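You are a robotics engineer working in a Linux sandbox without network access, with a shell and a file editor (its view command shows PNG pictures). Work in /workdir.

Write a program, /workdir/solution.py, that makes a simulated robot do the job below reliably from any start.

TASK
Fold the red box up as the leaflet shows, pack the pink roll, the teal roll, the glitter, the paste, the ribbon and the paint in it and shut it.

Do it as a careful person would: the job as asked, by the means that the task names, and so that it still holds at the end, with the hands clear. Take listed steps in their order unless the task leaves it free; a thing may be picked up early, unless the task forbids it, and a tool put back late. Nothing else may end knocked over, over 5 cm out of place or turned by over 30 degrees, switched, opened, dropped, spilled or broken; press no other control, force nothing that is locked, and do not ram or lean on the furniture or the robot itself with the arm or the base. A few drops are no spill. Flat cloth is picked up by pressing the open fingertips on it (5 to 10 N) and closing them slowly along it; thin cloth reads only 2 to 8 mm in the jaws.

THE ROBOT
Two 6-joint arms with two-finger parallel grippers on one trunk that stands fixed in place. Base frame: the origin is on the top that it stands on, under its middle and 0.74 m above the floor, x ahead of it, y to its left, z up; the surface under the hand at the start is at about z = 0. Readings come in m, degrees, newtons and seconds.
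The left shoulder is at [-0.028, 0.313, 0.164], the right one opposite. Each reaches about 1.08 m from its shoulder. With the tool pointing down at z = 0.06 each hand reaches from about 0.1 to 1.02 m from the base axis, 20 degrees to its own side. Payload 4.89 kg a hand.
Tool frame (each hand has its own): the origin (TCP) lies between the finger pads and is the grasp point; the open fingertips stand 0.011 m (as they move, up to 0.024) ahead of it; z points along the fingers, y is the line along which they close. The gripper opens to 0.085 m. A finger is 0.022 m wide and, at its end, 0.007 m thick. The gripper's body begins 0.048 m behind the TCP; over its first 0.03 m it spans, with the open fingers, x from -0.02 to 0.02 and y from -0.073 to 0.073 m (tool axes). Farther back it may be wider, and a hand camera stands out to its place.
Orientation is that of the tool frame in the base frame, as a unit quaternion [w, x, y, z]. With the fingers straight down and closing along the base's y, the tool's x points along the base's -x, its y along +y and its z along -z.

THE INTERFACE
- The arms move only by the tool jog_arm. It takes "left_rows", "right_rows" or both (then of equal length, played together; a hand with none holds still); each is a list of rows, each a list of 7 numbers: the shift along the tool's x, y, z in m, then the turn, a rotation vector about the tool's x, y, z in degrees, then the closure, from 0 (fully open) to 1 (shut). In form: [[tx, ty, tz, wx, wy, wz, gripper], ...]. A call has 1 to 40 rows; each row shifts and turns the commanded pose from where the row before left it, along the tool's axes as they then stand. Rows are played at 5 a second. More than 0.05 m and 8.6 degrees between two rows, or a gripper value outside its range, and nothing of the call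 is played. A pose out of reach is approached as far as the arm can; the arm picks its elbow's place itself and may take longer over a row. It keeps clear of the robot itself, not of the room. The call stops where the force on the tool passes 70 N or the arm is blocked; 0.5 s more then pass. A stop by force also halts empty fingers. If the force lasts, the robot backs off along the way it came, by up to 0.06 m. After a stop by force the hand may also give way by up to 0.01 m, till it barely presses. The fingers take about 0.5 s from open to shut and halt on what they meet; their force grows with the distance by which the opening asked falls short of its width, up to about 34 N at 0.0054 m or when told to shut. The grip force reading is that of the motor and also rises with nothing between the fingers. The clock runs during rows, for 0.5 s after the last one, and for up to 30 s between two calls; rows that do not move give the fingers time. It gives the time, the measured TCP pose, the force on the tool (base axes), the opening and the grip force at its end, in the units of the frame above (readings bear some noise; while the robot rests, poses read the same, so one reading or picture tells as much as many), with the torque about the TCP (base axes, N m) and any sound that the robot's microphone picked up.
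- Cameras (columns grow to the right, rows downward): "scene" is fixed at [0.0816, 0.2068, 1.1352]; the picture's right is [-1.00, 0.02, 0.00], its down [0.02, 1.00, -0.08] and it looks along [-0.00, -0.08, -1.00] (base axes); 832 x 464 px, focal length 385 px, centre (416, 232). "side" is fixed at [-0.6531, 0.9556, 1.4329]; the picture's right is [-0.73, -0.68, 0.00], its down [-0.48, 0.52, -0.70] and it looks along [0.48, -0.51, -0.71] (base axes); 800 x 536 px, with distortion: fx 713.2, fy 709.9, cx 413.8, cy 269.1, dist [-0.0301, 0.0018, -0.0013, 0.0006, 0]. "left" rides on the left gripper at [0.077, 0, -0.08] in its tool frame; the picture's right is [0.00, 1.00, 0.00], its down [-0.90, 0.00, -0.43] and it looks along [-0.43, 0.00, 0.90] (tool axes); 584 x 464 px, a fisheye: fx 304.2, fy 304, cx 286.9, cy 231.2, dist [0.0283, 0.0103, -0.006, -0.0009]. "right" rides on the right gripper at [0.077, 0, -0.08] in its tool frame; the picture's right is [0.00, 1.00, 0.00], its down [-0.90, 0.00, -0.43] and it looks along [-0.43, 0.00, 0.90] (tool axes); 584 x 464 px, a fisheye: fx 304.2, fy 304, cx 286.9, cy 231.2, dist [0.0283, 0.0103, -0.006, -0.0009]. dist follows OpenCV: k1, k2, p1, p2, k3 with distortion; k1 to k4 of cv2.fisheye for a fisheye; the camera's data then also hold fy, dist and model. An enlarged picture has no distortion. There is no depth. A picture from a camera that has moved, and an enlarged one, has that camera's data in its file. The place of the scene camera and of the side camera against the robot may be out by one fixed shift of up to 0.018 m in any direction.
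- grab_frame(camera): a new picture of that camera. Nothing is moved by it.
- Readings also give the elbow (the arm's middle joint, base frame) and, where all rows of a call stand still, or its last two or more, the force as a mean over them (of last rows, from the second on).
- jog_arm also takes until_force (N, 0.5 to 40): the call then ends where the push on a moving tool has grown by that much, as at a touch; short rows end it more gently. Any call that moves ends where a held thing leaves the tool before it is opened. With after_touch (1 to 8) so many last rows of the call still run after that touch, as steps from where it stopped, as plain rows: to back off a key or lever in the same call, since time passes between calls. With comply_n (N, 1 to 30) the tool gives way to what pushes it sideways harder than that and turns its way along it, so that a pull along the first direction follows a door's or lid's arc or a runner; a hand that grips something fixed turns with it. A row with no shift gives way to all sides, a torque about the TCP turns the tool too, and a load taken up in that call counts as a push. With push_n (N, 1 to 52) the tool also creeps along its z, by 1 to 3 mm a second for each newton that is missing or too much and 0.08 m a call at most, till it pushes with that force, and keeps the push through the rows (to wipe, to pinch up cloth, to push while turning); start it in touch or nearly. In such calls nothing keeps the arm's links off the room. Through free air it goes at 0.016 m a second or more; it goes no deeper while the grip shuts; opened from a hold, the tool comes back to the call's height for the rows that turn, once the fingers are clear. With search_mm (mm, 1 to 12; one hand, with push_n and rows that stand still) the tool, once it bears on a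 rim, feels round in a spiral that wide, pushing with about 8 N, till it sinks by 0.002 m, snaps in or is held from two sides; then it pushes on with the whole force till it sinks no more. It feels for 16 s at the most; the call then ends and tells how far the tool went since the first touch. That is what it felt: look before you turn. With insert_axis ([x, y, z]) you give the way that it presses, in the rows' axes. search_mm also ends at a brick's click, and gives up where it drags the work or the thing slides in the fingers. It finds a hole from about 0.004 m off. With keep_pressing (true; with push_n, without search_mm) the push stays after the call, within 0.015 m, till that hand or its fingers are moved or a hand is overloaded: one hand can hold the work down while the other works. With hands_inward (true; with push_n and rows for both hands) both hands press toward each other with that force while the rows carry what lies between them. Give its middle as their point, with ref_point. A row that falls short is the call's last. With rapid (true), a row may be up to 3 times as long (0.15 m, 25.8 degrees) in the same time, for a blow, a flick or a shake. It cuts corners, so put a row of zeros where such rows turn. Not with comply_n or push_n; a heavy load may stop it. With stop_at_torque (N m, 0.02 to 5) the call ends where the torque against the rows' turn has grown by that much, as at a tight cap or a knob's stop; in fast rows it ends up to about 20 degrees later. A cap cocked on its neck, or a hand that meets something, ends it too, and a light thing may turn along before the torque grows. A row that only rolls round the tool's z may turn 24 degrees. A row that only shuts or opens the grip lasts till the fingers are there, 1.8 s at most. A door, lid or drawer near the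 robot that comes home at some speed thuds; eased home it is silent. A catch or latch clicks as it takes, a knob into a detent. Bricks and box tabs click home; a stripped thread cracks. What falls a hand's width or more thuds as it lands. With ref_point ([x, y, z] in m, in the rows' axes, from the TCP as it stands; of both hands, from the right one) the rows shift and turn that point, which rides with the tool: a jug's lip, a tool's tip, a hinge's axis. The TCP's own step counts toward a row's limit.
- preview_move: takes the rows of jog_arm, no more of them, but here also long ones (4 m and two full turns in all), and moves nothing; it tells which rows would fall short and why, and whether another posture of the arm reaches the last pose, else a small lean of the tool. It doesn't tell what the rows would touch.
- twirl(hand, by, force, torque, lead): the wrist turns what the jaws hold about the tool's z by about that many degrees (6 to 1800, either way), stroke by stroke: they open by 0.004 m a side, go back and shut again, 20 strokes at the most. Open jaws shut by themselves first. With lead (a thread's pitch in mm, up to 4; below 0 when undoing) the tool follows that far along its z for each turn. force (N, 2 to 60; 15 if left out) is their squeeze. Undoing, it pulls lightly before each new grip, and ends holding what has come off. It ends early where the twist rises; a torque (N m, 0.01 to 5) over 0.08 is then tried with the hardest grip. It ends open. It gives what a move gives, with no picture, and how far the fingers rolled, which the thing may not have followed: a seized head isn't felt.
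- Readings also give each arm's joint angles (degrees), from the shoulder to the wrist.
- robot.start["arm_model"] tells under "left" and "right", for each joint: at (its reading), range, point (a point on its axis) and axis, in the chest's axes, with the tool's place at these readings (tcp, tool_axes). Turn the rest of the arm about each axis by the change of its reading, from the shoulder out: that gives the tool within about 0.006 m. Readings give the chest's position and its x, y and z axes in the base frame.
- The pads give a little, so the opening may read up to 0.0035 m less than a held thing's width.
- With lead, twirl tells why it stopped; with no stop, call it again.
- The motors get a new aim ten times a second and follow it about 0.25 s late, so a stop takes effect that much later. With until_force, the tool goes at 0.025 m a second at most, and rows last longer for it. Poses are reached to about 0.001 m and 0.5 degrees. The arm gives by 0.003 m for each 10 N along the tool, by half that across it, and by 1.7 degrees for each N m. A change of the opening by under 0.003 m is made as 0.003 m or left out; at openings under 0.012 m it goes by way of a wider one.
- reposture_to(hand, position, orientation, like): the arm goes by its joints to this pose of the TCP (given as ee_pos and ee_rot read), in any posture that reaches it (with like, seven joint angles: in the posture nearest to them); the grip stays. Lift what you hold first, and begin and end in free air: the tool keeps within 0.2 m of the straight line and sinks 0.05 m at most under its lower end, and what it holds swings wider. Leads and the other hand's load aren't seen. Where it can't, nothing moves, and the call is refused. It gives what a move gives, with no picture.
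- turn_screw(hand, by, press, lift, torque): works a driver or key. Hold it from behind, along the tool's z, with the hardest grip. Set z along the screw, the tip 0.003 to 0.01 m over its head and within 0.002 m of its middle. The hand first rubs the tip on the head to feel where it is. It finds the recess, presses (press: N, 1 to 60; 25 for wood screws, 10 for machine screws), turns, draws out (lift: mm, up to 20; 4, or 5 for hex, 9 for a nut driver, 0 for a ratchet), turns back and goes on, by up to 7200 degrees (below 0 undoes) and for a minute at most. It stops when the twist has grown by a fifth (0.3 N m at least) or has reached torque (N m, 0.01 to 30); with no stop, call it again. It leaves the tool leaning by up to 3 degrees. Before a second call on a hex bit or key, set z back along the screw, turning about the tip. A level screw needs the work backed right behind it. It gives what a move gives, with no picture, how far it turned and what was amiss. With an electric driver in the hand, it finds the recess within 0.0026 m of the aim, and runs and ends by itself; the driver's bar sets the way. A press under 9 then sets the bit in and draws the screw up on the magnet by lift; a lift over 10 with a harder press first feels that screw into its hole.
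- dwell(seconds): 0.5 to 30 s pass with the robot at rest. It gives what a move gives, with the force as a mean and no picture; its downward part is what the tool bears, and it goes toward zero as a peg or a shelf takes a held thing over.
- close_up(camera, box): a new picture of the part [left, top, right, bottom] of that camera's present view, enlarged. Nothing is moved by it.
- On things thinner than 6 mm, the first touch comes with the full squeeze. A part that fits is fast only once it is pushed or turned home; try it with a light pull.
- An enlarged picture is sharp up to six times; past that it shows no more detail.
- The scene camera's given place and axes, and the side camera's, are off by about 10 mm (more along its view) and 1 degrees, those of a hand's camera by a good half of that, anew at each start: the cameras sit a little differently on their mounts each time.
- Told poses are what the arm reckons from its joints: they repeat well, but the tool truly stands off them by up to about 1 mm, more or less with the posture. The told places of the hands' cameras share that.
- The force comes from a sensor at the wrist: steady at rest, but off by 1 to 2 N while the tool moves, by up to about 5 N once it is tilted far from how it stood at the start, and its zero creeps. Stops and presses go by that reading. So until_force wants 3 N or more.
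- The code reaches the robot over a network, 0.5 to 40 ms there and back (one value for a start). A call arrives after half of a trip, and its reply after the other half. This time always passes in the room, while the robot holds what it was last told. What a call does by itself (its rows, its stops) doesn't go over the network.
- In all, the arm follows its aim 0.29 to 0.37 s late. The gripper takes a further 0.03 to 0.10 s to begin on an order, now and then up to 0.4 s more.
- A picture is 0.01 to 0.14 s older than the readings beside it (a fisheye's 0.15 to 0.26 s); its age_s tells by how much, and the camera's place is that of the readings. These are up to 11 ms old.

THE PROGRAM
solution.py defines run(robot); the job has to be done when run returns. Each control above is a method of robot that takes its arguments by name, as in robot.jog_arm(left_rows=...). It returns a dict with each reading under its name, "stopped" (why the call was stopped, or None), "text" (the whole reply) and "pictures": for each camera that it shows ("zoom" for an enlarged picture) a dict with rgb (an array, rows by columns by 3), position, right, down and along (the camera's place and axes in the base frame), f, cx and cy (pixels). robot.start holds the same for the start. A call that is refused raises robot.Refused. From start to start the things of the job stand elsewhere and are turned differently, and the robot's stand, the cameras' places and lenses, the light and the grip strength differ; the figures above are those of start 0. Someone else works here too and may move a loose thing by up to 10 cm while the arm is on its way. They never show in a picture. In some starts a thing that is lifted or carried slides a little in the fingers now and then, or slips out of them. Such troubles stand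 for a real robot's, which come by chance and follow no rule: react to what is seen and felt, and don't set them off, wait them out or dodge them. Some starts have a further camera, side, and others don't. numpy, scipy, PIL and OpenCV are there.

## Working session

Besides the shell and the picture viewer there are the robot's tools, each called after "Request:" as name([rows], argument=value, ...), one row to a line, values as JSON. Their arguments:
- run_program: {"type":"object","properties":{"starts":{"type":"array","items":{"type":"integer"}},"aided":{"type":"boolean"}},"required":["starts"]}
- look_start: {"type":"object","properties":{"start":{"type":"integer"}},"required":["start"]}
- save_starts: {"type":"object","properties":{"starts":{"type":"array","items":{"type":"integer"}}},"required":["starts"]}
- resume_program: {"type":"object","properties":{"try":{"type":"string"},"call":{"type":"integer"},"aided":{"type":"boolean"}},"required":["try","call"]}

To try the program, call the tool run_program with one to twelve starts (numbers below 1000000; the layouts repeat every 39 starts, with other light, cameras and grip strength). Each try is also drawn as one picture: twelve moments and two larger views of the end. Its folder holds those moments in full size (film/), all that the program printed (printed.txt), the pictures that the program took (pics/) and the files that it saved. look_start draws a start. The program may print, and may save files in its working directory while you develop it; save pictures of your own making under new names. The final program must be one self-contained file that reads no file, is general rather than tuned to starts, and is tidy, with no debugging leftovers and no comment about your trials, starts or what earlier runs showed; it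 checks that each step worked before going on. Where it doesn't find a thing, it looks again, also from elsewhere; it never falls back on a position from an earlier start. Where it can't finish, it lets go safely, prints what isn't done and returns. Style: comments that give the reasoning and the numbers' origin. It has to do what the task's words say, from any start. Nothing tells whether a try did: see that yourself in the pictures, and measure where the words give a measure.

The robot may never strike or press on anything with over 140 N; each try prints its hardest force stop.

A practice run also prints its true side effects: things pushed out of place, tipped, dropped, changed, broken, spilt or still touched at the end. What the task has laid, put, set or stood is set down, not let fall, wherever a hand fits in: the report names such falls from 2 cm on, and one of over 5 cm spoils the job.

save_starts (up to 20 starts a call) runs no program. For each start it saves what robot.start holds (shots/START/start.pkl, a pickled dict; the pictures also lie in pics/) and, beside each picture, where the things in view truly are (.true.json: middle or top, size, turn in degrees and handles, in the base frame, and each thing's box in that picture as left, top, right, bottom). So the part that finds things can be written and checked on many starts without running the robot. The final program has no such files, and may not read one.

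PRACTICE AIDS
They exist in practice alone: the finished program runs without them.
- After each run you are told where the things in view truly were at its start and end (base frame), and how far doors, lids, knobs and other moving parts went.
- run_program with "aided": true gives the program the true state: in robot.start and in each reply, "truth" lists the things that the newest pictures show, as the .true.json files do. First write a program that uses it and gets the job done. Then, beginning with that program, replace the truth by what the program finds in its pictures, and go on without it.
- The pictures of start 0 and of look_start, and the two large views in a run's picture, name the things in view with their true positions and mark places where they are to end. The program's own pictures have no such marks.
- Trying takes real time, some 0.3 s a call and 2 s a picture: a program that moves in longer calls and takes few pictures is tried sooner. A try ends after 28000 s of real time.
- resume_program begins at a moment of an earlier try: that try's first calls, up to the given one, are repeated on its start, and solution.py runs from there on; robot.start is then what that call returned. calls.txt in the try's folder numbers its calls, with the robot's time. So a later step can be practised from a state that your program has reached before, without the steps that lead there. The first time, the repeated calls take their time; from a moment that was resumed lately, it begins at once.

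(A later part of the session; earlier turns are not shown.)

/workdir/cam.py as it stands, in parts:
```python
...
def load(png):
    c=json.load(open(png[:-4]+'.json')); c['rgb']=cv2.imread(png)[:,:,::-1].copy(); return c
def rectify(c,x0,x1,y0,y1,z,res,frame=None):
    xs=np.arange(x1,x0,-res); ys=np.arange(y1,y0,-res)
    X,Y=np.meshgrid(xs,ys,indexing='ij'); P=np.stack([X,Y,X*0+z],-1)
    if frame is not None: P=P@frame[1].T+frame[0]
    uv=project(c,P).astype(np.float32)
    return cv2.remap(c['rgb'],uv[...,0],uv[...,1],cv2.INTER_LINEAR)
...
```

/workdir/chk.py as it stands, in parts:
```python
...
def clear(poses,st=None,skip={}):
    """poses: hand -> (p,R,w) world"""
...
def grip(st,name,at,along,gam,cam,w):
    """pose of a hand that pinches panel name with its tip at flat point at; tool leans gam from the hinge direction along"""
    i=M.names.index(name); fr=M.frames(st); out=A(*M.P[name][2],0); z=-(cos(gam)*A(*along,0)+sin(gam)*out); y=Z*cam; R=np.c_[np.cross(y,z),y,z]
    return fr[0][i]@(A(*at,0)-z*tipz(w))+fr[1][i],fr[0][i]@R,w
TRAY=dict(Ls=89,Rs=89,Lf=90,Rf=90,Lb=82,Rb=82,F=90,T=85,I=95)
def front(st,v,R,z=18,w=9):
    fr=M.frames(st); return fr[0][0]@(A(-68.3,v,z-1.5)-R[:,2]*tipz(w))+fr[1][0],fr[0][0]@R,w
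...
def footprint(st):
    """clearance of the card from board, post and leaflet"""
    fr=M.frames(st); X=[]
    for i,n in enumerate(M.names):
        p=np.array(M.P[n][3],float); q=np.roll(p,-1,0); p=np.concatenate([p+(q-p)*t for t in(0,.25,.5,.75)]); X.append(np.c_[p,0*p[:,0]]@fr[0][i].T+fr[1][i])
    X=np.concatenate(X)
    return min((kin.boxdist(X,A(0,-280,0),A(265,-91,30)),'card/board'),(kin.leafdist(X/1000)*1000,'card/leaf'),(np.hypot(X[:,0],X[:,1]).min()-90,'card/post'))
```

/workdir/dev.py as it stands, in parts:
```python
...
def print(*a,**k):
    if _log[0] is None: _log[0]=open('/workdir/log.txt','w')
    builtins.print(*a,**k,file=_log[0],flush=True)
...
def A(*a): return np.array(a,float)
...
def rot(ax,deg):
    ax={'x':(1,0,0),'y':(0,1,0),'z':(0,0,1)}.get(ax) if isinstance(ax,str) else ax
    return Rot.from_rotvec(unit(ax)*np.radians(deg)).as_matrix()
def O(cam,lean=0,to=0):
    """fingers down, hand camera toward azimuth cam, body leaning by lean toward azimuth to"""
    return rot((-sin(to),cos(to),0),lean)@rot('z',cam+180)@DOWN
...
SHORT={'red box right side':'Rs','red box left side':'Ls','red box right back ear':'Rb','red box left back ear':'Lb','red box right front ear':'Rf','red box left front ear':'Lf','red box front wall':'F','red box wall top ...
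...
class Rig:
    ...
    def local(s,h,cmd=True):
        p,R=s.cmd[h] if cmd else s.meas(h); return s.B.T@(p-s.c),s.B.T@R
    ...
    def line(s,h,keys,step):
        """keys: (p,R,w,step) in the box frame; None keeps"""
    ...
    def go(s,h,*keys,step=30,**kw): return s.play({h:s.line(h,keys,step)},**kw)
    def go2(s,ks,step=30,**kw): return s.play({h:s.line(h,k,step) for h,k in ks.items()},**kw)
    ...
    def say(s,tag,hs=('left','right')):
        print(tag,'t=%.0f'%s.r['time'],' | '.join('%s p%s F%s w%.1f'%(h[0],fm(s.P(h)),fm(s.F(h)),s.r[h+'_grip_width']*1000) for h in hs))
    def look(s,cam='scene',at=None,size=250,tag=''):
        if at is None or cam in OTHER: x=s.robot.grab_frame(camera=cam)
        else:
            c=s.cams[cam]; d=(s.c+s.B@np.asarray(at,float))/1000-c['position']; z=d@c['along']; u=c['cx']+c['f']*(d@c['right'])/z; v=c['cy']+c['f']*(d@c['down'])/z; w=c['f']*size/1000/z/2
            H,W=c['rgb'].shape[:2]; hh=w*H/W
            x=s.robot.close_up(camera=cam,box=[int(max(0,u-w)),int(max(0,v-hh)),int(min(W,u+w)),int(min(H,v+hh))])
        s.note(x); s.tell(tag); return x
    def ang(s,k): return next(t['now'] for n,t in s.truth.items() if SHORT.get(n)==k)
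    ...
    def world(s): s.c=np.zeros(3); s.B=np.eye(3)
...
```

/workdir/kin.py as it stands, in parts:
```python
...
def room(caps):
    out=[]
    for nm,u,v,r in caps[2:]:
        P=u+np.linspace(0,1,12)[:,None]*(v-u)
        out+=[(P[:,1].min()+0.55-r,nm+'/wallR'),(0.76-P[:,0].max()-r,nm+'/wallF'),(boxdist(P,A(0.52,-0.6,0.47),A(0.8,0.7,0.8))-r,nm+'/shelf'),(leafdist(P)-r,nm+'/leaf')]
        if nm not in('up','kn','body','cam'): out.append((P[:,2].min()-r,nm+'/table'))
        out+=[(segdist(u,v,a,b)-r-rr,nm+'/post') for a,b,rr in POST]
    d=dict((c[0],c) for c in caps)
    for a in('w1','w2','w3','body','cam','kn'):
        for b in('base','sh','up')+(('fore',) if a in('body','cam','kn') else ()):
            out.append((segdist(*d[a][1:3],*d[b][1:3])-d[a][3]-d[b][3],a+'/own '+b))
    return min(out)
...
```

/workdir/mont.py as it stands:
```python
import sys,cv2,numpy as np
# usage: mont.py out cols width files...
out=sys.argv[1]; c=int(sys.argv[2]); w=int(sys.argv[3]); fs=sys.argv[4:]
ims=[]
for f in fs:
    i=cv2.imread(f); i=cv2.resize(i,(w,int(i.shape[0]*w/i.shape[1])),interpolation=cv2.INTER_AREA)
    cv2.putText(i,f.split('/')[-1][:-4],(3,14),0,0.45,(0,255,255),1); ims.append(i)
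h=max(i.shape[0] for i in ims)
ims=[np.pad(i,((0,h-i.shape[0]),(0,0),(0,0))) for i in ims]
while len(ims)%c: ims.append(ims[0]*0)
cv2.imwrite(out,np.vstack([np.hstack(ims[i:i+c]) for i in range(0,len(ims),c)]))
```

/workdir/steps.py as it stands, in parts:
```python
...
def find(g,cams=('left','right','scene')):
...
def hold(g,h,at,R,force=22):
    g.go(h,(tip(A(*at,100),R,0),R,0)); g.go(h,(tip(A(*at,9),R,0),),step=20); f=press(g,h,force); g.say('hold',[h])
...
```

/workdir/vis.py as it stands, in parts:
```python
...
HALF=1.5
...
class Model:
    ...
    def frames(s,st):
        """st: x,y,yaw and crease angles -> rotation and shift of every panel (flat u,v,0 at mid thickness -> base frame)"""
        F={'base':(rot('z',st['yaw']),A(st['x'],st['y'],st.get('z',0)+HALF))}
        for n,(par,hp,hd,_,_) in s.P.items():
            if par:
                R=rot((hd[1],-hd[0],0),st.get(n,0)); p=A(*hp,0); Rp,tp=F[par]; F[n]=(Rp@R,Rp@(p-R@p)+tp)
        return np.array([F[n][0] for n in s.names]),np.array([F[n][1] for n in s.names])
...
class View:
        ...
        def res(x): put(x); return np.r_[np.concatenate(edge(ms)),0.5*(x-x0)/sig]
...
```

```bash
cd /workdir
python - <<'E'
s=open('/workdir/vis.py').read()
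s=s.replace("""        F={'base':(rot('z',st['yaw']),A(st['x'],st['y'],st.get('z',0)+HALF))}""","""        Y=rot('z',st['yaw']); T=Y@rot('y',-st.get('pitch',0)); toe=A(-73,0,-HALF)
        F={'base':(T,A(st['x'],st['y'],st.get('z',0)+HALF)+(Y-T)@toe)}""")
open('/workdir/vis.py','w').write(s)
E
cat > half2.py <<'E'
from steps import *
from chk import *
def state(g,st=None):
    find(g); st=dict(st or TRAY); st.update(x=g.c[0],y=g.c[1],yaw=g.yaw); g.world(); return st
def angles(g,st,keys=('B','Lid','Fl','Lw','Rw')):
    for c in('right','left','scene'):
        g.look(c); 
        if {'B','Lid'}<={SHORT.get(n) for n in g.seen}: break
    for k in keys:
        try: st[k]=g.ang(k)
        except StopIteration: pass
def back(p,d): return (p[0]-p[1][:,2]*d,p[1],p[2])
def wd(p,w): return (p[0],p[1],w)
def sweep(st,n,**to):
    a={k:st.get(k,0) for k in to}; out=[dict(st,**{k:a[k]+(to[k]-a[k])*i/n for k in to}) for i in range(1,n+1)]; st.update(to); return out
HOLD=lambda s: wd(front(s,0,O(90)),0)
def take(g,st):
    p=HOLD(st); g.go('left',wd(back(p,55),30)); g.go('left',wd(p,30),step=15); g.go('left',wd(p,0),(None,),(None,)); g.say('took')
def wing(st,s,w=0): return wd(grip(st,'Lw' if s>0 else 'Rw',(222,s*115),(1,0),22,1,3),w)
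def fold_wing(g,st,s,top=147):
    n='Lw' if s>0 else 'Rw'
    g.go('right',*[wing(x,s) for x in sweep(st,12,**{n:top*0.6})]); g.say('half'); g.look('right')
    g.go('right',*[wing(x,s) for x in sweep(st,9,**{n:top})],(None,)); g.say('top'); g.look('right'); g.look('side',A(st['x']+60,st['y'],120),400); g.robot.dwell(seconds=5)
    g.go('right',*[wing(x,s) for x in sweep(st,8,**{n:88})]); g.go('right',wing(st,s,14),(None,)); g.go('right',back(wing(st,s,14),60),step=15); g.look('right'); g.say('MARK wing')
def raise_back(g,st):
    g.go('left',*[HOLD(x) for x in sweep(st,6,pitch=24)],(None,)); g.say('pitched'); angles(g,st)
    g.go('right',(A(430,-150,170),O(-60),30)); g.go('right',back(wing(st,-1,30),50)); g.go('right',wing(st,-1,30),step=15); g.go('right',wing(st,-1),(None,),(None,)); g.say('pinched'); g.look('right')
    xs=sweep(st,6,pitch=0,B=26,Lid=0); g.go2({'left':[HOLD(x) for x in xs],'right':[wing(x,-1) for x in xs]}); g.say('level')
    g.go('right',*[wing(x,-1) for x in sweep(st,10,B=90)],(None,)); g.say('upright'); g.look('right'); g.robot.dwell(seconds=5)
    g.go('right',*[wing(x,-1) for x in sweep(st,4,B=65)])
def carry(g,st,x,y,yaw):
    g.go('left',*[HOLD(s) for s in sweep(st,1,z=3)+sweep(st,12,x=x,y=y,yaw=yaw)+sweep(st,1,z=0)],(None,)); g.say('carried')
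def left_wing(g,st):
    g.go('right',(A(400,-150,230),O(-90),30)); carry(g,st,250,70,-85); angles(g,st)
    g.go('right',back(wing(st,1,30),60)); g.go('right',wing(st,1,30),step=15); g.go('right',wing(st,1),(None,),(None,)); g.say('pinched'); g.look('right')
    g.go('right',*[wing(x,1) for x in sweep(st,2,B=66,Lid=0)]); fold_wing(g,st,1)
def flapg(st,w=0): return wd(grip(st,'Fl',(275,0),(0,-1),70,1,3),w)
def fold_flap(g,st,top=125):
    g.go('right',(A(400,-150,250),O(-90),30)); carry(g,st,270,50,-15); angles(g,st)
    g.go('right',back(flapg(st,30),45)); g.go('right',flapg(st,30),step=15); g.go('right',flapg(st),(None,),(None,)); g.say('pinched'); g.look('right')
    g.go('right',*[flapg(x) for x in sweep(st,14,Fl=top,B=22,Lid=0)],(None,)); g.say('top'); g.look('right'); g.robot.dwell(seconds=5)
    g.go('right',*[flapg(x) for x in sweep(st,8,Fl=75,B=50)]); g.go('right',flapg(st,16),(None,)); g.go('right',back(flapg(st,16),50),step=15); g.look('right'); g.say('MARK flap')
E
cat > dry.py <<'E'
"""run a dev plan without the simulator: every move is taken as done; prints the tightest clearances"""
import pickle,builtins,numpy as np,dev,kin
from dev import *
class Fake:
    def __init__(s,poses):
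        s.start={'time':0,'text':'','stopped':None}
        for h,(p,R) in poses.items():
            q=Rot.from_matrix(R).as_quat(); s.start.update({h+'_ee_pos':p/1000,h+'_ee_rot':[q[3],*q[:3]],h+'_grip_width':0,h+'_wrist_force':[0,0,0]})
    def jog_arm(s,**k): s.start['time']+=0.5+0.2*len(k.get('left_rows') or k['right_rows']); return s.start
    def dwell(s,seconds): s.start['time']+=seconds; return s.start
def rig(poses):
    g=Rig(Fake(poses)); g.limit=-999; g.look=lambda *a,**k:None; g.say=lambda t,*a:dev.print(t,'%.0f'%g.r['time']); return g
E
cat > /tmp/d.py <<'E'
import sys; sys.path.insert(0,'/workdir')
import dry,half2
from half2 import *
g=dry.rig({'left':(A(226,77,91),O(77)),'right':(A(334,47,130),O(-13,22,-13))})
st=dict(TRAY,x=292,y=57,yaw=-13)
half2.angles=lambda g,st: st.update(B=53 if st.get('B',0)>30 else 0)
take(g,st); raise_back(g,st); fold_wing(g,st,-1); left_wing(g,st); fold_flap(g,st)
E
python /tmp/d.py; cat log.txt | tr '\n' ';'; tail -2 runs/028_start1/calls.txt
```

```text
took 3;pitched 5;pinched 13;level 15;upright 18;half 29;top 34;MARK wing 45;carried 51;pinched 57;half 64;top 68;MARK wing 79;carried 84;  near -33 right w3/shelf;  near -7 right fore/shelf;pinched 88;top 91;MARK flap 101;179 318.9 s jog_arm
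180 318.9 s grab_frame
```

```bash
cd /workdir; python - <<'E'
s=open('/workdir/half2.py').read()
s=s.replace("carry(g,st,270,50,-15); angles(g,st)\n    g.go('right',back","carry(g,st,250,50,-15); angles(g,st)\n    g.go('right',(A(450,-160,170),O(-90,20,-30))); g.go('right',back")
s=s.replace("back(flapg(st,30),45)","back(flapg(st,30),38)").replace("back(flapg(st,16),50)","back(flapg(st,16),40)")
open('/workdir/half2.py','w').write(s)
E
python /tmp/d.py; cat log.txt | tr '\n' ';'
cat > solution.py <<'E'
import sys; sys.path.insert(0,'/workdir')
from half2 import *
def run(robot):
    g=Rig(robot); g.limit=-8; st=state(g)
    g.by('right',A(0,0,100)); take(g,st); raise_back(g,st); fold_wing(g,st,-1); left_wing(g,st); fold_flap(g,st)
E
```

```text
took 3;pitched 5;pinched 13;level 15;upright 18;half 29;top 34;MARK wing 45;carried 51;pinched 57;half 64;top 68;MARK wing 79;carried 84;  near -3 right w3/shelf;  near -5 right w1/shelf;  near 6 right w1/shelf;pinched 89;top 92;MARK flap 101;
```

Request:
resume_program(try="028_start1", call=179, aided=true)

```text
start 1: the program crashed; ended at 378 s after 34 calls; force stops 0; side effects: kit box front is still touched; kit box inner is still touched; picture: runs/029_start1/film.png
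truly, at the start (base frame, m): red box middle [0.154, 0.068, 0.002], turned -105.0 degrees; roll middle [0.065, -0.15, 0.017], turned -89.0 degrees; red box inside top [0.156, 0.067, 0.003], turned -105.0 degrees; roll middle [0.066, -0.226, 0.017], turned -89.0 degrees; glitter middle [0.137, -0.149, 0.018], turned -89.0 degrees; paste middle [0.138, -0.225, 0.018], turned -89.0 degrees; ribbon middle [0.209, -0.148, 0.017], turned -89.0 degrees; paint middle [0.21, -0.224, 0.017], turned -89.0 degrees; red box lid flap middle [0.422, -0.003, 0.002], turned to 0.0 degrees (shut 90.0, open 0.0); red box lid middle [0.337, 0.019, 0.002], turned to 0.0 degrees (shut 90.0, open 0.0); red box right lid wing middle [0.314, -0.08, 0.002], turned to 0.0 degrees (shut 90.0, open 0.0); red box left lid wing middle [0.366, 0.116, 0.002], turned to 0.0 degrees (shut 90.0, open 0.0); red box back wall middle [0.248, 0.043, 0.002], turned to -0.0 degrees (shut 90.0, open 0.0); red box right back ear middle [0.219, -0.065, 0.002], turned to 0.0 degrees (shut 90.0, open 0.0); red box left back ear middle [0.277, 0.151, 0.002], turned to 0.0 degrees (shut 90.0, open 0.0); board of kit goods middle [0.137, -0.187, 0.004], turned -89.0 degrees
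truly, at the end (base frame, m): red box middle [0.251, 0.069, 0.002], turned -175.0 degrees; roll middle [0.065, -0.15, 0.017], turned -89.0 degrees; red box inside top [0.251, 0.068, 0.003], turned -175.0 degrees; roll middle [0.066, -0.226, 0.017], turned -89.0 degrees; glitter middle [0.137, -0.149, 0.018], turned -89.0 degrees; paste middle [0.138, -0.225, 0.018], turned -89.0 degrees; ribbon middle [0.209, -0.148, 0.017], turned -89.0 degrees; paint middle [0.21, -0.224, 0.017], turned -89.0 degrees; red box wall top middle [0.245, 0.138, 0.053], turned to 83.6 degrees (shut 90.0, open 0.0); red box inner wall middle [0.246, 0.134, 0.028], turned to 97.0 degrees (shut 90.0, open 0.0); red box front wall middle [0.245, 0.141, 0.027], turned to 89.6 degrees (shut 90.0, open 0.0); red box left front ear middle [0.303, 0.142, 0.028], turned to 89.6 degrees (shut 90.0, open 0.0); red box right side middle [0.165, 0.062, 0.027], turned to 89.0 degrees (shut 90.0, open 0.0); red box left side middle [0.338, 0.077, 0.027], turned to 88.9 degrees (shut 90.0, open 0.0); red box right back ear middle [0.199, -0.006, 0.028], turned to 84.7 degrees (shut 90.0, open 0.0); red box left back ear middle [0.316, 0.004, 0.028], turned to 84.7 degrees (shut 90.0, open 0.0)
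truly, parts that move: red box lid flap turns from 90 (shut) to 0 (open) degrees: 0 at the start, -24.6 to 0.1 on the way, -11.1 at the end; red box lid turns from 90 (shut) to 0 (open) degrees: 0 at the start, 0 to 5 on the way, 2.8 at the end; red box right lid wing turns from 90 (shut) to 0 (open) degrees: 0 at the start, -0.1 to 146 on the way, 85.3 at the end; red box left lid wing turns from 90 (shut) to 0 (open) degrees: 0 at the start, 0 to 0 on the way, 0 at the end; red box back wall turns from 90 (shut) to 0 (open) degrees: -0 at the start, -1.8 to 1 on the way, -1.8 at the end; red box right back ear turns from 90 (shut) to 0 (open) degrees: 0 at the start, 0 to 84.7 on the way, 84.7 at the end; red box left back ear turns from 90 (shut) to 0 (open) degrees: 0 at the start, 0 to 84.7 on the way, 84.7 at the end; red box wall top turns from 90 (shut) to 0 (open) degrees: 87.7 at the start, 70.4 to 87.7 on the way, 83.6 at the end
Traceback (most recent call last):
  File "solution.py", line 5, in run
    g.by('right',A(0,0,100)); take(g,st); raise_back(g,st); fold_wing(g,st,-1); left_wing(g,st); fold_flap(g,st)
                                                                                ~~~~~~~~~^^^^^^
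  File "/workdir/half2.py", line 35, in left_wing
    g.go('right',back(wing(st,1,30),60)); g.go('right',wing(st,1,30),step=15); g.go('right',wing(st,1),(None,),(None,)); g.say('pinched'); g.look('right')
    ~~~~^^^^^^^^^^^^^^^^^^^^^^^^^^^^^^^^
  File "/workdir/dev.py", line 93, in go
    def go(s,h,*keys,step=30,**kw): return s.play({h:s.line(h,keys,step)},**kw)
                                           ~~~~~~^^^^^^^^^^^^^^^^^^^^^^^^^^^^^^
  File "/workdir/dev.py", line 64, in play
    s.check(paths,n)
    ~~~~~~~^^^^^^^^^
  File "/workdir/dev.py", line 60, in check
    if worst[0]*1000<s.limit: raise Near(worst[1])
                              ^^^^^^^^^^^^^^^^^^^^
dev.Near: right w1/wallR
```

```bash
cd /workdir; cat > lg.sh <<'E'
sed 's/box \[/[/; s/ tilt 0//; s/ \(Rb\|Lb\|Lf\|Rf\|F\|T\|I\|Ls\|Rs\)=[0-9]*//g' /workdir/log.txt | cut -c1-200; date
E
sh lg.sh
```

```text
  T  [0.292, 0.057, 0.001] -13.0
took t=325 l p(225.2 71.0 42.5) F(-0.2 0.2 1.6) w9.3 | r p(333.3 45.6 121.2) F(1.6 -0.3 -0.1) w0.0
pitched t=327 l p(209.0 74.8 40.3) F(-0.2 0.4 -0.6) w9.6 | r p(333.3 45.6 121.1) F(1.4 -0.4 -0.1) w0.0
  T  [0.287, 0.058, 0.03] -13.0 tilt 23 B=-2
  T  [0.287, 0.058, 0.03] -13.0 tilt 23 B=-2
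  T  [0.287, 0.058, 0.03] -13.0 tilt 23 B=-2
  near 7 right w3/wallF
  NOTE hardest press of base, trunk or arm so far: 70 N
  STOP stopped in row 16 (right hand): the arm was blocked (hand on something outside); the comma
  NOTE hardest press of base, trunk or arm so far: 70 N
  NOTE hardest press of base, trunk or arm so far: 70 N
pinched t=337 l p(209.0 74.9 40.4) F(-0.6 0.9 -0.3) w9.6 | r p(478.1 -112.2 125.2) F(5.0 -0.1 1.9) w2.9
  T  [0.287, 0.058, 0.03] -13.0 tilt 24
  NOTE hardest press of base, trunk or arm so far: 70 N
level t=339 l p(225.7 71.6 42.8) F(-2.0 1.1 3.7) w9.6 | r p(487.1 -114.4 76.8) F(7.0 -0.9 1.4) w3.2
  NOTE hardest press of base, trunk or arm so far: 70 N
upright t=342 l p(225.8 71.3 42.7) F(-1.3 1.7 4.9) w9.6 | r p(335.5 -80.5 174.4) F(2.9 -1.7 0.1) w3.2
  T  [0.292, 0.057, 0.002] -13.0 Rw=1
  NOTE hardest press of base, trunk or arm so far: 70 N
  NOTE hardest press of base, trunk or arm so far: 70 N
half t=354 l p(225.9 71.1 42.6) F(-2.0 2.9 3.2) w9.3 | r p(378.8 -47.6 175.6) F(2.2 -3.6 2.8) w2.9
  T  [0.292, 0.056, 0.002] -13.0 Rw=88 Lid=3
  NOTE hardest press of base, trunk or arm so far: 70 N
top t=359 l p(225.8 71.4 42.6) F(-0.7 1.7 1.3) w9.6 | r p(403.3 -15.5 167.1) F(1.4 -1.4 2.6) w3.2
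  T  [0.292, 0.056, 0.002] -13.0 Rw=146 Fl=-25 Lid=5
  T  [0.292, 0.056, 0.002] -13.0 Rw=146 Fl=-25 Lid=5
  NOTE hardest press of base, trunk or arm so far: 70 N
  NOTE hardest press of base, trunk or arm so far: 70 N
  NOTE hardest press of base, trunk or arm so far: 70 N
  T  [0.293, 0.056, 0.002] -13.0 Rw=85
MARK wing t=371 l p(225.9 71.0 42.7) F(0.5 -0.2 1.2) w9.3 | r p(381.4 -49.0 234.0) F(0.2 -0.4 -0.4) w14.1
  NOTE hardest press of base, trunk or arm so far: 70 N
  NOTE hardest press of base, trunk or arm so far: 70 N
carried t=378 l p(245.2 137.6 42.4) F(-0.4 1.6 7.7) w9.6 | r p(400.6 -149.8 228.7) F(-0.1 0.2 0.0) w30.1
  T  [0.251, 0.069, 0.002] -85.0
  T  [0.251, 0.069, 0.002] -85.0
  T  [0.251, 0.069, 0.002] -85.0
  near -63 right w1/wallR
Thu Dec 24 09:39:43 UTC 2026
```

View /workdir/runs/029_start1/film.png

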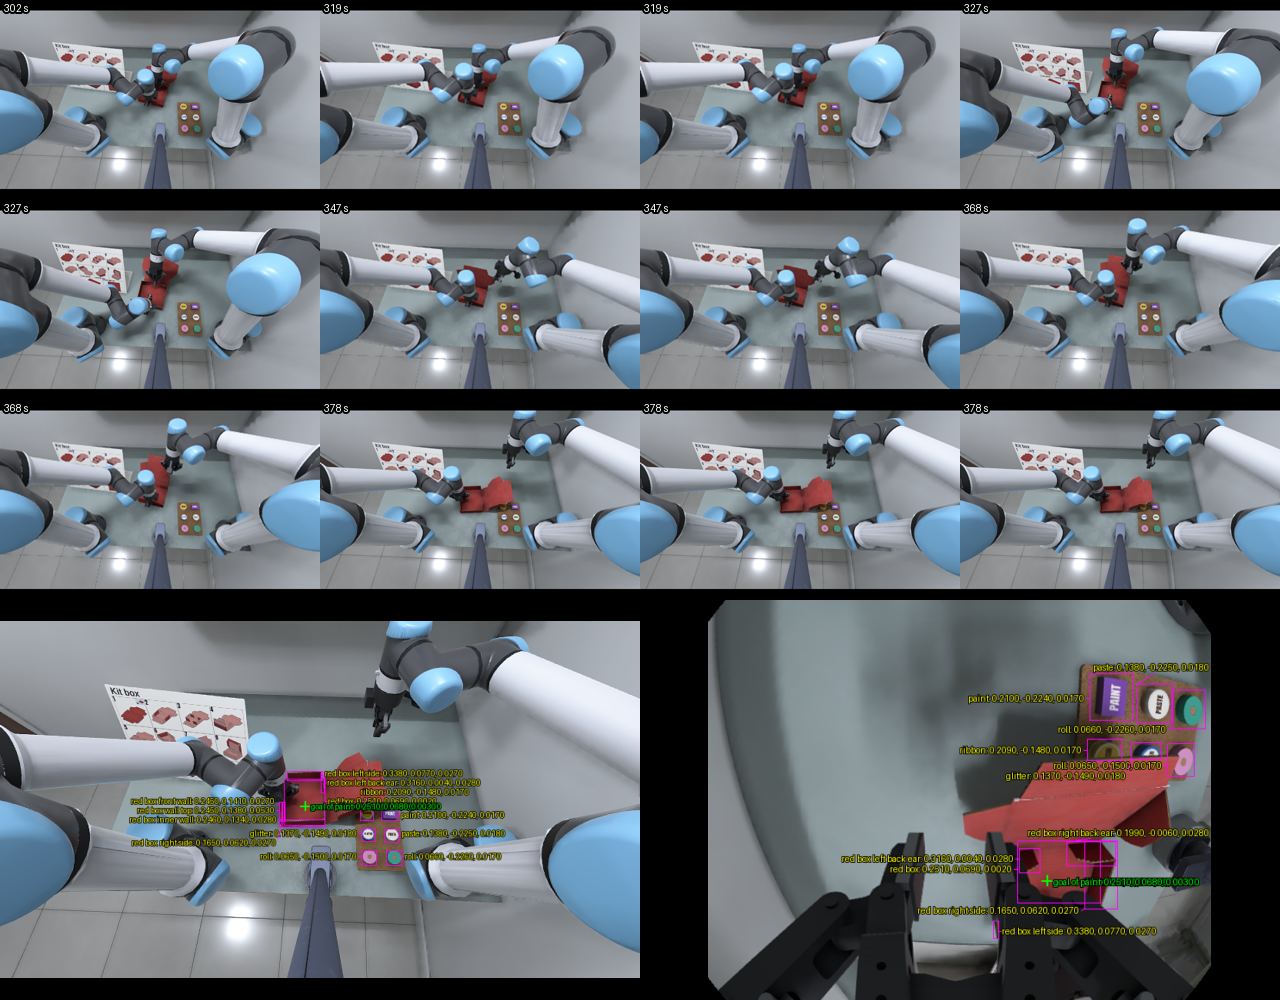

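```bash
cd /workdir; awk '$2>318' runs/029_start1/calls.txt | tr '\n' ';'; ls runs/029_start1/pics/*.png | tr '\n' ' '; cat obst.py
```

```text
179 318.9 s jog_arm;180 318.9 s grab_frame;181 320.4 s jog_arm;182 321.9 s jog_arm;183 323.3 s jog_arm;184 324.8 s jog_arm;185 326.9 s jog_arm;186 326.9 s grab_frame;187 326.9 s grab_frame;188 326.9 s grab_frame;189 329.4 s jog_arm;190 334.2 s jog_arm;191 335.5 s jog_arm;192 336.9 s jog_arm;193 337.0 s grab_frame;194 338.8 s jog_arm;195 341.7 s jog_arm;196 341.7 s grab_frame;197 347.3 s dwell;198 348.7 s jog_arm;199 354.3 s jog_arm;200 354.3 s grab_frame;201 358.8 s jog_arm;202 358.8 s grab_frame;203 358.9 s close_up;204 364.4 s dwell;205 368.3 s jog_arm;206 369.5 s jog_arm;207 371.0 s jog_arm;208 371.0 s grab_frame;209 374.3 s jog_arm;210 378.2 s jog_arm;211 378.2 s grab_frame;212 378.2 s grab_frame;213 378.3 s grab_frame;runs/029_start1/pics/224_left.png runs/029_start1/pics/230_right.png runs/029_start1/pics/231_left.png runs/029_start1/pics/232_scene.png runs/029_start1/pics/237_right.png runs/029_start1/pics/240_right.png runs/029_start1/pics/245_right.png runs/029_start1/pics/247_right.png runs/029_start1/pics/248_zoom.png runs/029_start1/pics/254_right.png runs/029_start1/pics/257_right.png runs/029_start1/pics/258_left.png runs/029_start1/pics/259_scene.png import json,glob,numpy as np,collections
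from lib import rot
rows=[]; C=collections.Counter(); L=[]
def corners(t):
    R=rot('z',t['yaw'])[:2,:2]; return np.array([t['centre'][:2]+R@(np.array(t['size'][:2])/2*[i,j]) for i in(-1,1) for j in(-1,1)])
for s in range(39):
    T={}
    for f in glob.glob(f'shots/{s}/pics/*.true.json'):
        for t in json.load(open(f))['things']: T[t['name']]=t
    C.update([n for n in T if 'red box' not in n or 'leaf' in n])
    b=T.get('board of kit goods'); l=[t for n,t in T.items() if 'leaflet' in n and t['centre'][2]<0.3]
    if b:
        c=corners(b); k=c[np.argmax(c[:,0]+c[:,1])]; k2=c[np.argmax(-c[:,0]+c[:,1])]; rows.append([*k,*k2,b['foot_top_z'][0]])
    if l:
        c=corners(l[0]); L.append([*c[np.argmin(c[:,0]+c[:,1])],*c[np.argmax(c[:,0]-c[:,1])]])
print(C)
for r in (rows,L):
    r=np.array(r); print(len(r),np.nanmin(r,0).round(3),np.nanmax(r,0).round(3))
```

```bash
cd /workdir
cat > /tmp/w.py <<'E'
import sys; sys.path.insert(0,'/workdir')
import cam,cv2,numpy as np,glob
ims=[]
for s in(0,1,2,3,5,8,13,21,27,30,34,38):
    c=cam.load(glob.glob(f'/workdir/shots/{s}/pics/*right.png')[0]); im=cam.rectify(c,0.3,0.9,-0.7,-0.1,0,0.002)
    im=cv2.convertScaleAbs(im,alpha=2.0,beta=-120)[:,:,::-1].copy()
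    for x in(0.7,0.75,0.8): r=int((0.9-x)/0.002); cv2.line(im,(0,r),(40,r),(0,0,255),1); cv2.line(im,(140,r),(150,r),(0,0,255),1)
    for y in(-0.5,-0.55,-0.6): q=int((-0.1-y)/0.002); cv2.line(im,(q,260),(q,300),(0,0,255),1); cv2.line(im,(q,150),(q,160),(0,0,255),1)
    cv2.putText(im,str(s),(5,15),0,0.5,(255,0,0),1); ims.append(im[:300,:300])
cv2.imwrite('/tmp/m.png',np.vstack([np.hstack(ims[:6]),np.hstack(ims[6:])]))
E
python /tmp/w.py; python obst.py
```

```text
Counter({'roll': 39, 'glitter': 39, 'paste': 39, 'ribbon': 39, 'paint': 39, 'crimper leaflet': 28, 'board of kit goods': 13, 'doll leaflet': 2})
13 [ 0.229 -0.125  0.009 -0.122  0.   ] [ 0.265 -0.091  0.046 -0.09   0.   ]Traceback (most recent call last):
  File "/workdir/obst.py", line 18, in <module>
    r=np.array(r); print(len(r),np.nanmin(r,0).round(3),np.nanmax(r,0).round(3))
                                ~~~~~~~~~^^^^^
    res = np.fmin.reduce(a, axis=axis, out=out, **kwargs)
ValueError: zero-size array to reduction operation fmin which has no identity
```

View /tmp/m.png

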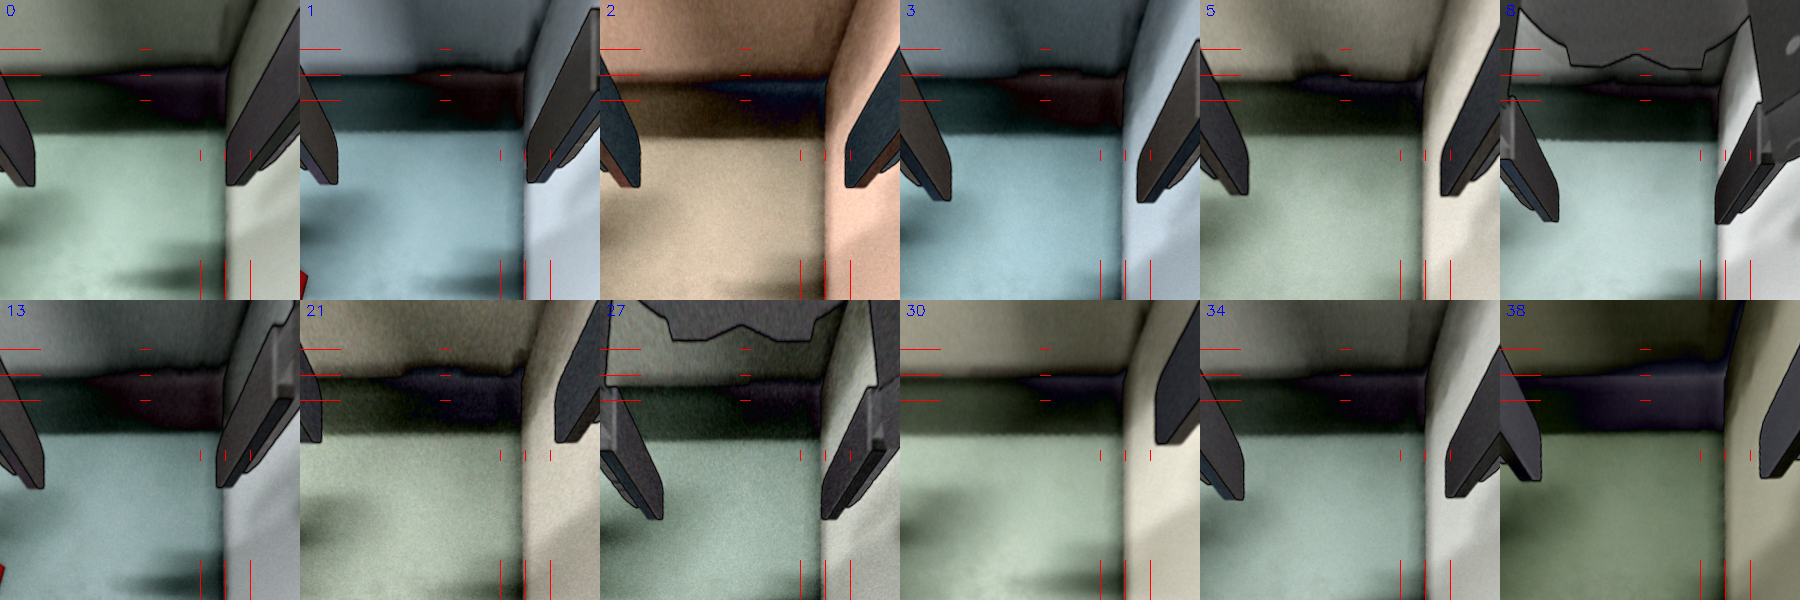

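```bash
cd /workdir; sed -i 's/P\[:,1\].min()+0.55-r/P[:,1].min()+0.54-r/; s/0.76-P\[:,0\].max()/0.735-P[:,0].max()/' kin.py
python - <<'E'
s=open('/workdir/half2.py').read()
a=s.index('def angles');b=s.index('def back(')
s=s[:a]+"def angles(g,st): st.update(B=52.5 if st.get('B',0)>30 else -2)\n"+s[b:]
s=s.replace("    g.go('right',(A(400,-150,230),O(-90),30)); carry(g,st,250,70,-85); angles(g,st)\n","    angles(g,st)\n")
s=s.replace("carry(g,st,250,50,-15); angles(g,st)","carry(g,st,245,50,-15); angles(g,st); st['Fl']=-11; st['Lid']=2")
s=s.replace("(A(450,-160,170),O(-90,20,-30))","(A(440,-160,150),O(-90,25,-30))")
open('/workdir/half2.py','w').write(s)
E
cat > /tmp/d.py <<'E'
import sys; sys.path.insert(0,'/workdir')
import dry,half2
from half2 import *
g=dry.rig({'left':(A(245,137,42),O(5)),'right':(A(400,-150,230),O(-90))})
st=dict(TRAY,x=251,y=69,yaw=-85,B=53,Rw=85)
left_wing(g,st); fold_flap(g,st)
E
python /tmp/d.py; cat log.txt | tr '\n' ';'
cat > solution.py <<'E'
import sys; sys.path.insert(0,'/workdir')
from half2 import *
def run(robot):
    g=Rig(robot); g.limit=-5; g.w['left']=0; st=dict(TRAY,x=251,y=69,yaw=-85,B=53,Rw=85)
    left_wing(g,st); fold_flap(g,st); g.look('side',A(st['x']+60,st['y'],100),400)
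E
```

```text
pinched 6;half 12;top 17;MARK wing 28;carried 32;  near -2 right fore/shelf;  near 7 right fore/shelf;pinched 38;top 44;MARK flap 53;
```

```bash
cd /workdir; cat > s3.py <<'E'
from chk import *
import builtins,sys
pr=builtins.print
def back(p,d): return (p[0]-p[1][:,2]*d,p[1],p[2])
def op_flap(b,gam,side,cam,B1,top,hold,v,floor_):
    out=[]
    for t in(-1,1,.3,.6,.8):
        st=dict(TRAY,**b,B=53+(B1-53)*max(t,0),Fl=top*t if t>0 else -8,Lw=85,Rw=85); p=grip(st,'Fl',(277,v),(0,side),gam,cam,3 if t>0 else 30)
        r=clear({'right':p if t>0 else back(p,40),'left':hold(st)},st,{'right':('Fl','Lid') if t<1 else ('Fl','Lid')})
        if t<0: r=min(r,footprint(st))
        out.append((round(r[0]),r[1],t))
        if r[0]<floor_: break
    return min(out)
rng=np.random.default_rng(int(sys.argv[1])); res=[]
for i in range(6000):
    b=dict(x=rng.integers(200,330),y=rng.integers(0,100),yaw=rng.integers(-95,15)); B1=rng.integers(20,40); c=rng.choice([1,-1]); gam=rng.integers(45,91); side=rng.choice([1,-1]); v=rng.choice([-25,0,25])
    r=op_flap(b,gam,side,c,B1,128,lambda st:front(st,0,O(90)),v,15)
    if r[0]>15: res.append((r,*map(int,(*b.values(),B1,c,gam,side,v))))
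for r in sorted(res,reverse=True)[:12]: pr(r)
E
(timeout 280 python s3.py 1 > /tmp/o1 &  timeout 280 python s3.py 2 > /tmp/o2; wait); cat /tmp/o1 /tmp/o2
```

```text
((35, 'l table', 0.3), 302, 58, -86, 23, 1, 62, 1, -25)
((35, 'l table', -1), 304, 58, -32, 31, -1, 60, -1, 25)
((35, 'l table', -1), 300, 49, -38, 26, -1, 57, -1, 25)
((35, 'l table', -1), 276, 71, -89, 26, 1, 58, 1, -25)
((33, 'r/Rw', 1), 278, 62, -35, 30, -1, 65, -1, 0)
((33, 'r/Rw', 1), 252, 80, -20, 25, -1, 55, -1, 25)
((33, 'r/Lw', 1), 271, 69, -90, 22, 1, 65, 1, 0)
((33, 'card/board', -1), 324, 50, -85, 24, 1, 59, 1, -25)
((32, 'r/Rw', 1), 251, 64, -28, 22, -1, 64, -1, 0)
((32, 'card/leaf', -1), 249, 94, -88, 20, 1, 65, 1, 0)
((31, 'w3/w2', 1), 225, 74, -70, 20, 1, 70, 1, 0)
((31, 'r/Rw', 1), 263, 77, -28, 27, -1, 63, -1, 0)
((35, 'l table', -1), 329, 25, -35, 30, -1, 58, -1, 25)
((35, 'l table', -1), 256, 63, -34, 21, -1, 68, -1, 0)
((35, 'l table', -1), 237, 95, -29, 26, -1, 56, -1, 25)
((35, 'l table', -1), 236, 72, -82, 22, 1, 57, 1, -25)
((33, 'r/Rw', 1), 287, 40, -33, 21, -1, 65, -1, 0)
((33, 'card/board', -1), 224, 47, -18, 29, -1, 58, -1, 25)
((32, 'r/Rw', 1), 311, 60, -35, 33, -1, 64, -1, 0)
((32, 'r fore/shelf', -1), 316, 70, -22, 22, -1, 56, -1, 25)
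((31, 'w3/w3', 1), 226, 61, -23, 27, -1, 63, -1, 25)
((31, 'r q6', 0.3), 254, 91, -35, 21, -1, 59, -1, 25)
((30, 'r/Rw', 1), 289, 52, -25, 28, -1, 53, -1, 25)
((30, 'card/post', -1), 217, 83, -31, 22, -1, 63, -1, 25)
```

```bash
cd /workdir; python - <<'E'
s=open('/workdir/half2.py').read()
a=s.index('def flapg')
s=s[:a]+'''def flapg(st,w=0): return wd(grip(st,'Fl',(277,-20),(0,1),60,1,3),w)
def fold_flap(g,st,top=128):
    angles(g,st); st.update(Fl=-11,Lid=2)
    g.go('right',(g.local('right')[0]+A(0,-40,40),None,30)); g.go('right',back(flapg(st,30),40)); g.go('right',flapg(st,30),step=15); g.go('right',flapg(st),(None,),(None,)); g.say('pinched'); g.look('right')
    g.go('right',*[flapg(x) for x in sweep(st,14,Fl=top,B=24,Lid=0)],(None,)); g.say('top'); g.look('right'); g.robot.dwell(seconds=5)
    g.go('right',*[flapg(x) for x in sweep(st,8,Fl=76,B=52)]); g.go('right',flapg(st,16),(None,)); g.go('right',back(flapg(st,16),45),step=15); g.look('right'); g.say('MARK flap')
'''
open('/workdir/half2.py','w').write(s)
E
python /tmp/d.py; cat log.txt | tr '\n' ';'
```

```text
pinched 6;half 12;top 17;MARK wing 28;pinched 34;top 41;MARK flap 50;
```

Request:
resume_program(try="029_start1", call=210, aided=true)

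```text
start 1: the program ran to its end; ended at 433 s after 28 calls; force stops 0; side effects: kit box front is still touched; kit box inner is still touched; picture: runs/030_start1/film.png
truly, at the start (base frame, m): red box middle [0.154, 0.068, 0.002], turned -105.0 degrees; roll middle [0.065, -0.15, 0.017], turned -89.0 degrees; red box inside top [0.156, 0.067, 0.003], turned -105.0 degrees; roll middle [0.066, -0.226, 0.017], turned -89.0 degrees; glitter middle [0.137, -0.149, 0.018], turned -89.0 degrees; paste middle [0.138, -0.225, 0.018], turned -89.0 degrees; ribbon middle [0.209, -0.148, 0.017], turned -89.0 degrees; paint middle [0.21, -0.224, 0.017], turned -89.0 degrees; red box lid flap middle [0.422, -0.003, 0.002], turned to 0.0 degrees (shut 90.0, open 0.0); red box lid middle [0.337, 0.019, 0.002], turned to 0.0 degrees (shut 90.0, open 0.0); red box right lid wing middle [0.314, -0.08, 0.002], turned to 0.0 degrees (shut 90.0, open 0.0); red box left lid wing middle [0.366, 0.116, 0.002], turned to 0.0 degrees (shut 90.0, open 0.0); red box back wall middle [0.248, 0.043, 0.002], turned to -0.0 degrees (shut 90.0, open 0.0); red box right back ear middle [0.219, -0.065, 0.002], turned to 0.0 degrees (shut 90.0, open 0.0); red box left back ear middle [0.277, 0.151, 0.002], turned to 0.0 degrees (shut 90.0, open 0.0); board of kit goods middle [0.137, -0.187, 0.004], turned -89.0 degrees
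truly, at the end (base frame, m): red box middle [0.251, 0.069, 0.002], turned -175.0 degrees; roll middle [0.065, -0.15, 0.017], turned -89.0 degrees; red box inside top [0.251, 0.068, 0.003], turned -175.0 degrees; roll middle [0.066, -0.226, 0.017], turned -89.0 degrees; glitter middle [0.137, -0.149, 0.018], turned -89.0 degrees; paste middle [0.138, -0.225, 0.018], turned -89.0 degrees; ribbon middle [0.209, -0.148, 0.017], turned -89.0 degrees; paint middle [0.21, -0.224, 0.017], turned -89.0 degrees; red box wall top middle [0.245, 0.138, 0.053], turned to 83.6 degrees (shut 90.0, open 0.0); red box inner wall middle [0.246, 0.134, 0.028], turned to 96.9 degrees (shut 90.0, open 0.0); red box front wall middle [0.245, 0.141, 0.027], turned to 89.6 degrees (shut 90.0, open 0.0); red box right front ear middle [0.188, 0.133, 0.028], turned to 89.6 degrees (shut 90.0, open 0.0); red box left front ear middle [0.303, 0.143, 0.028], turned to 89.6 degrees (shut 90.0, open 0.0); red box right side middle [0.165, 0.062, 0.027], turned to 88.9 degrees (shut 90.0, open 0.0); red box left side middle [0.338, 0.077, 0.027], turned to 88.9 degrees (shut 90.0, open 0.0); red box right back ear middle [0.199, -0.007, 0.028], turned to 83.5 degrees (shut 90.0, open 0.0)
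truly, parts that move: red box lid flap turns from 90 (shut) to 0 (open) degrees: 0 at the start, -24.6 to 0.1 on the way, -11.1 at the end; red box lid turns from 90 (shut) to 0 (open) degrees: 0 at the start, 0 to 5 on the way, 1 at the end; red box right lid wing turns from 90 (shut) to 0 (open) degrees: 0 at the start, -0.1 to 146 on the way, 85.1 at the end; red box left lid wing turns from 90 (shut) to 0 (open) degrees: 0 at the start, 0 to 0.1 on the way, 0.1 at the end; red box back wall turns from 90 (shut) to 0 (open) degrees: -0 at the start, -1.8 to 0.1 on the way, -1.8 at the end; red box right back ear turns from 90 (shut) to 0 (open) degrees: 0 at the start, 0 to 84.7 on the way, 83.5 at the end; red box left back ear turns from 90 (shut) to 0 (open) degrees: 0 at the start, 0 to 84.7 on the way, 82.3 at the end; red box wall top turns from 90 (shut) to 0 (open) degrees: 83.2 at the start, 83.2 to 84 on the way, 83.6 at the end
```

```bash
cd /workdir; sh lg.sh | grep -v hardest; python mont.py /tmp/m.png 3 500 $(ls runs/030_start1/pics/*.png | tail -9)
```

```text
pinched t=385 l p(245.1 137.8 42.6) F(1.2 -0.5 1.9) w9.6 | r p(389.2 -95.9 138.6) F(3.4 -0.9 1.5) w0.0
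  T  [0.251, 0.069, 0.002] -85.0
half t=392 l p(245.1 137.9 42.6) F(0.6 -0.2 1.9) w9.6 | r p(342.2 -26.6 176.1) F(0.7 -0.6 -0.4) w0.0
  T  [0.251, 0.069, 0.002] -85.0 Lid=3
top t=396 l p(245.1 137.8 42.6) F(0.5 0.1 2.5) w9.6 | r p(307.5 -47.5 167.8) F(-0.5 0.0 -0.1) w0.0
  T  [0.251, 0.069, 0.002] -85.0 Lid=3
  T  [0.251, 0.069, 0.002] -85.0 Lid=3
  T  [0.251, 0.069, 0.002] -85.0
MARK wing t=408 l p(245.1 137.8 42.6) F(0.1 0.3 2.7) w9.6 | r p(342.7 -28.4 235.2) F(0.0 -0.3 -0.9) w14.1
pinched t=416 l p(245.1 137.9 42.6) F(-0.2 -0.2 1.8) w9.6 | r p(260.8 -141.2 179.1) F(4.4 -0.5 1.2) w0.0
  T  [0.251, 0.069, 0.002] -85.0 Fl=-11
top t=422 l p(245.2 137.9 42.6) F(-0.2 -0.6 1.4) w9.6 | r p(259.4 -133.4 95.1) F(-2.5 2.3 -0.5) w0.0
  T  [0.251, 0.069, 0.002] -85.0 Lid=1 Fl=-11 Rw=85
  T  [0.251, 0.069, 0.002] -85.0
MARK flap t=433 l p(245.1 137.9 42.6) F(-1.0 0.0 3.5) w9.6 | r p(276.0 -64.4 209.3) F(-0.9 1.0 -1.0) w16.0
  T  [0.251, 0.069, 0.002] -85.0
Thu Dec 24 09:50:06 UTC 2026
```

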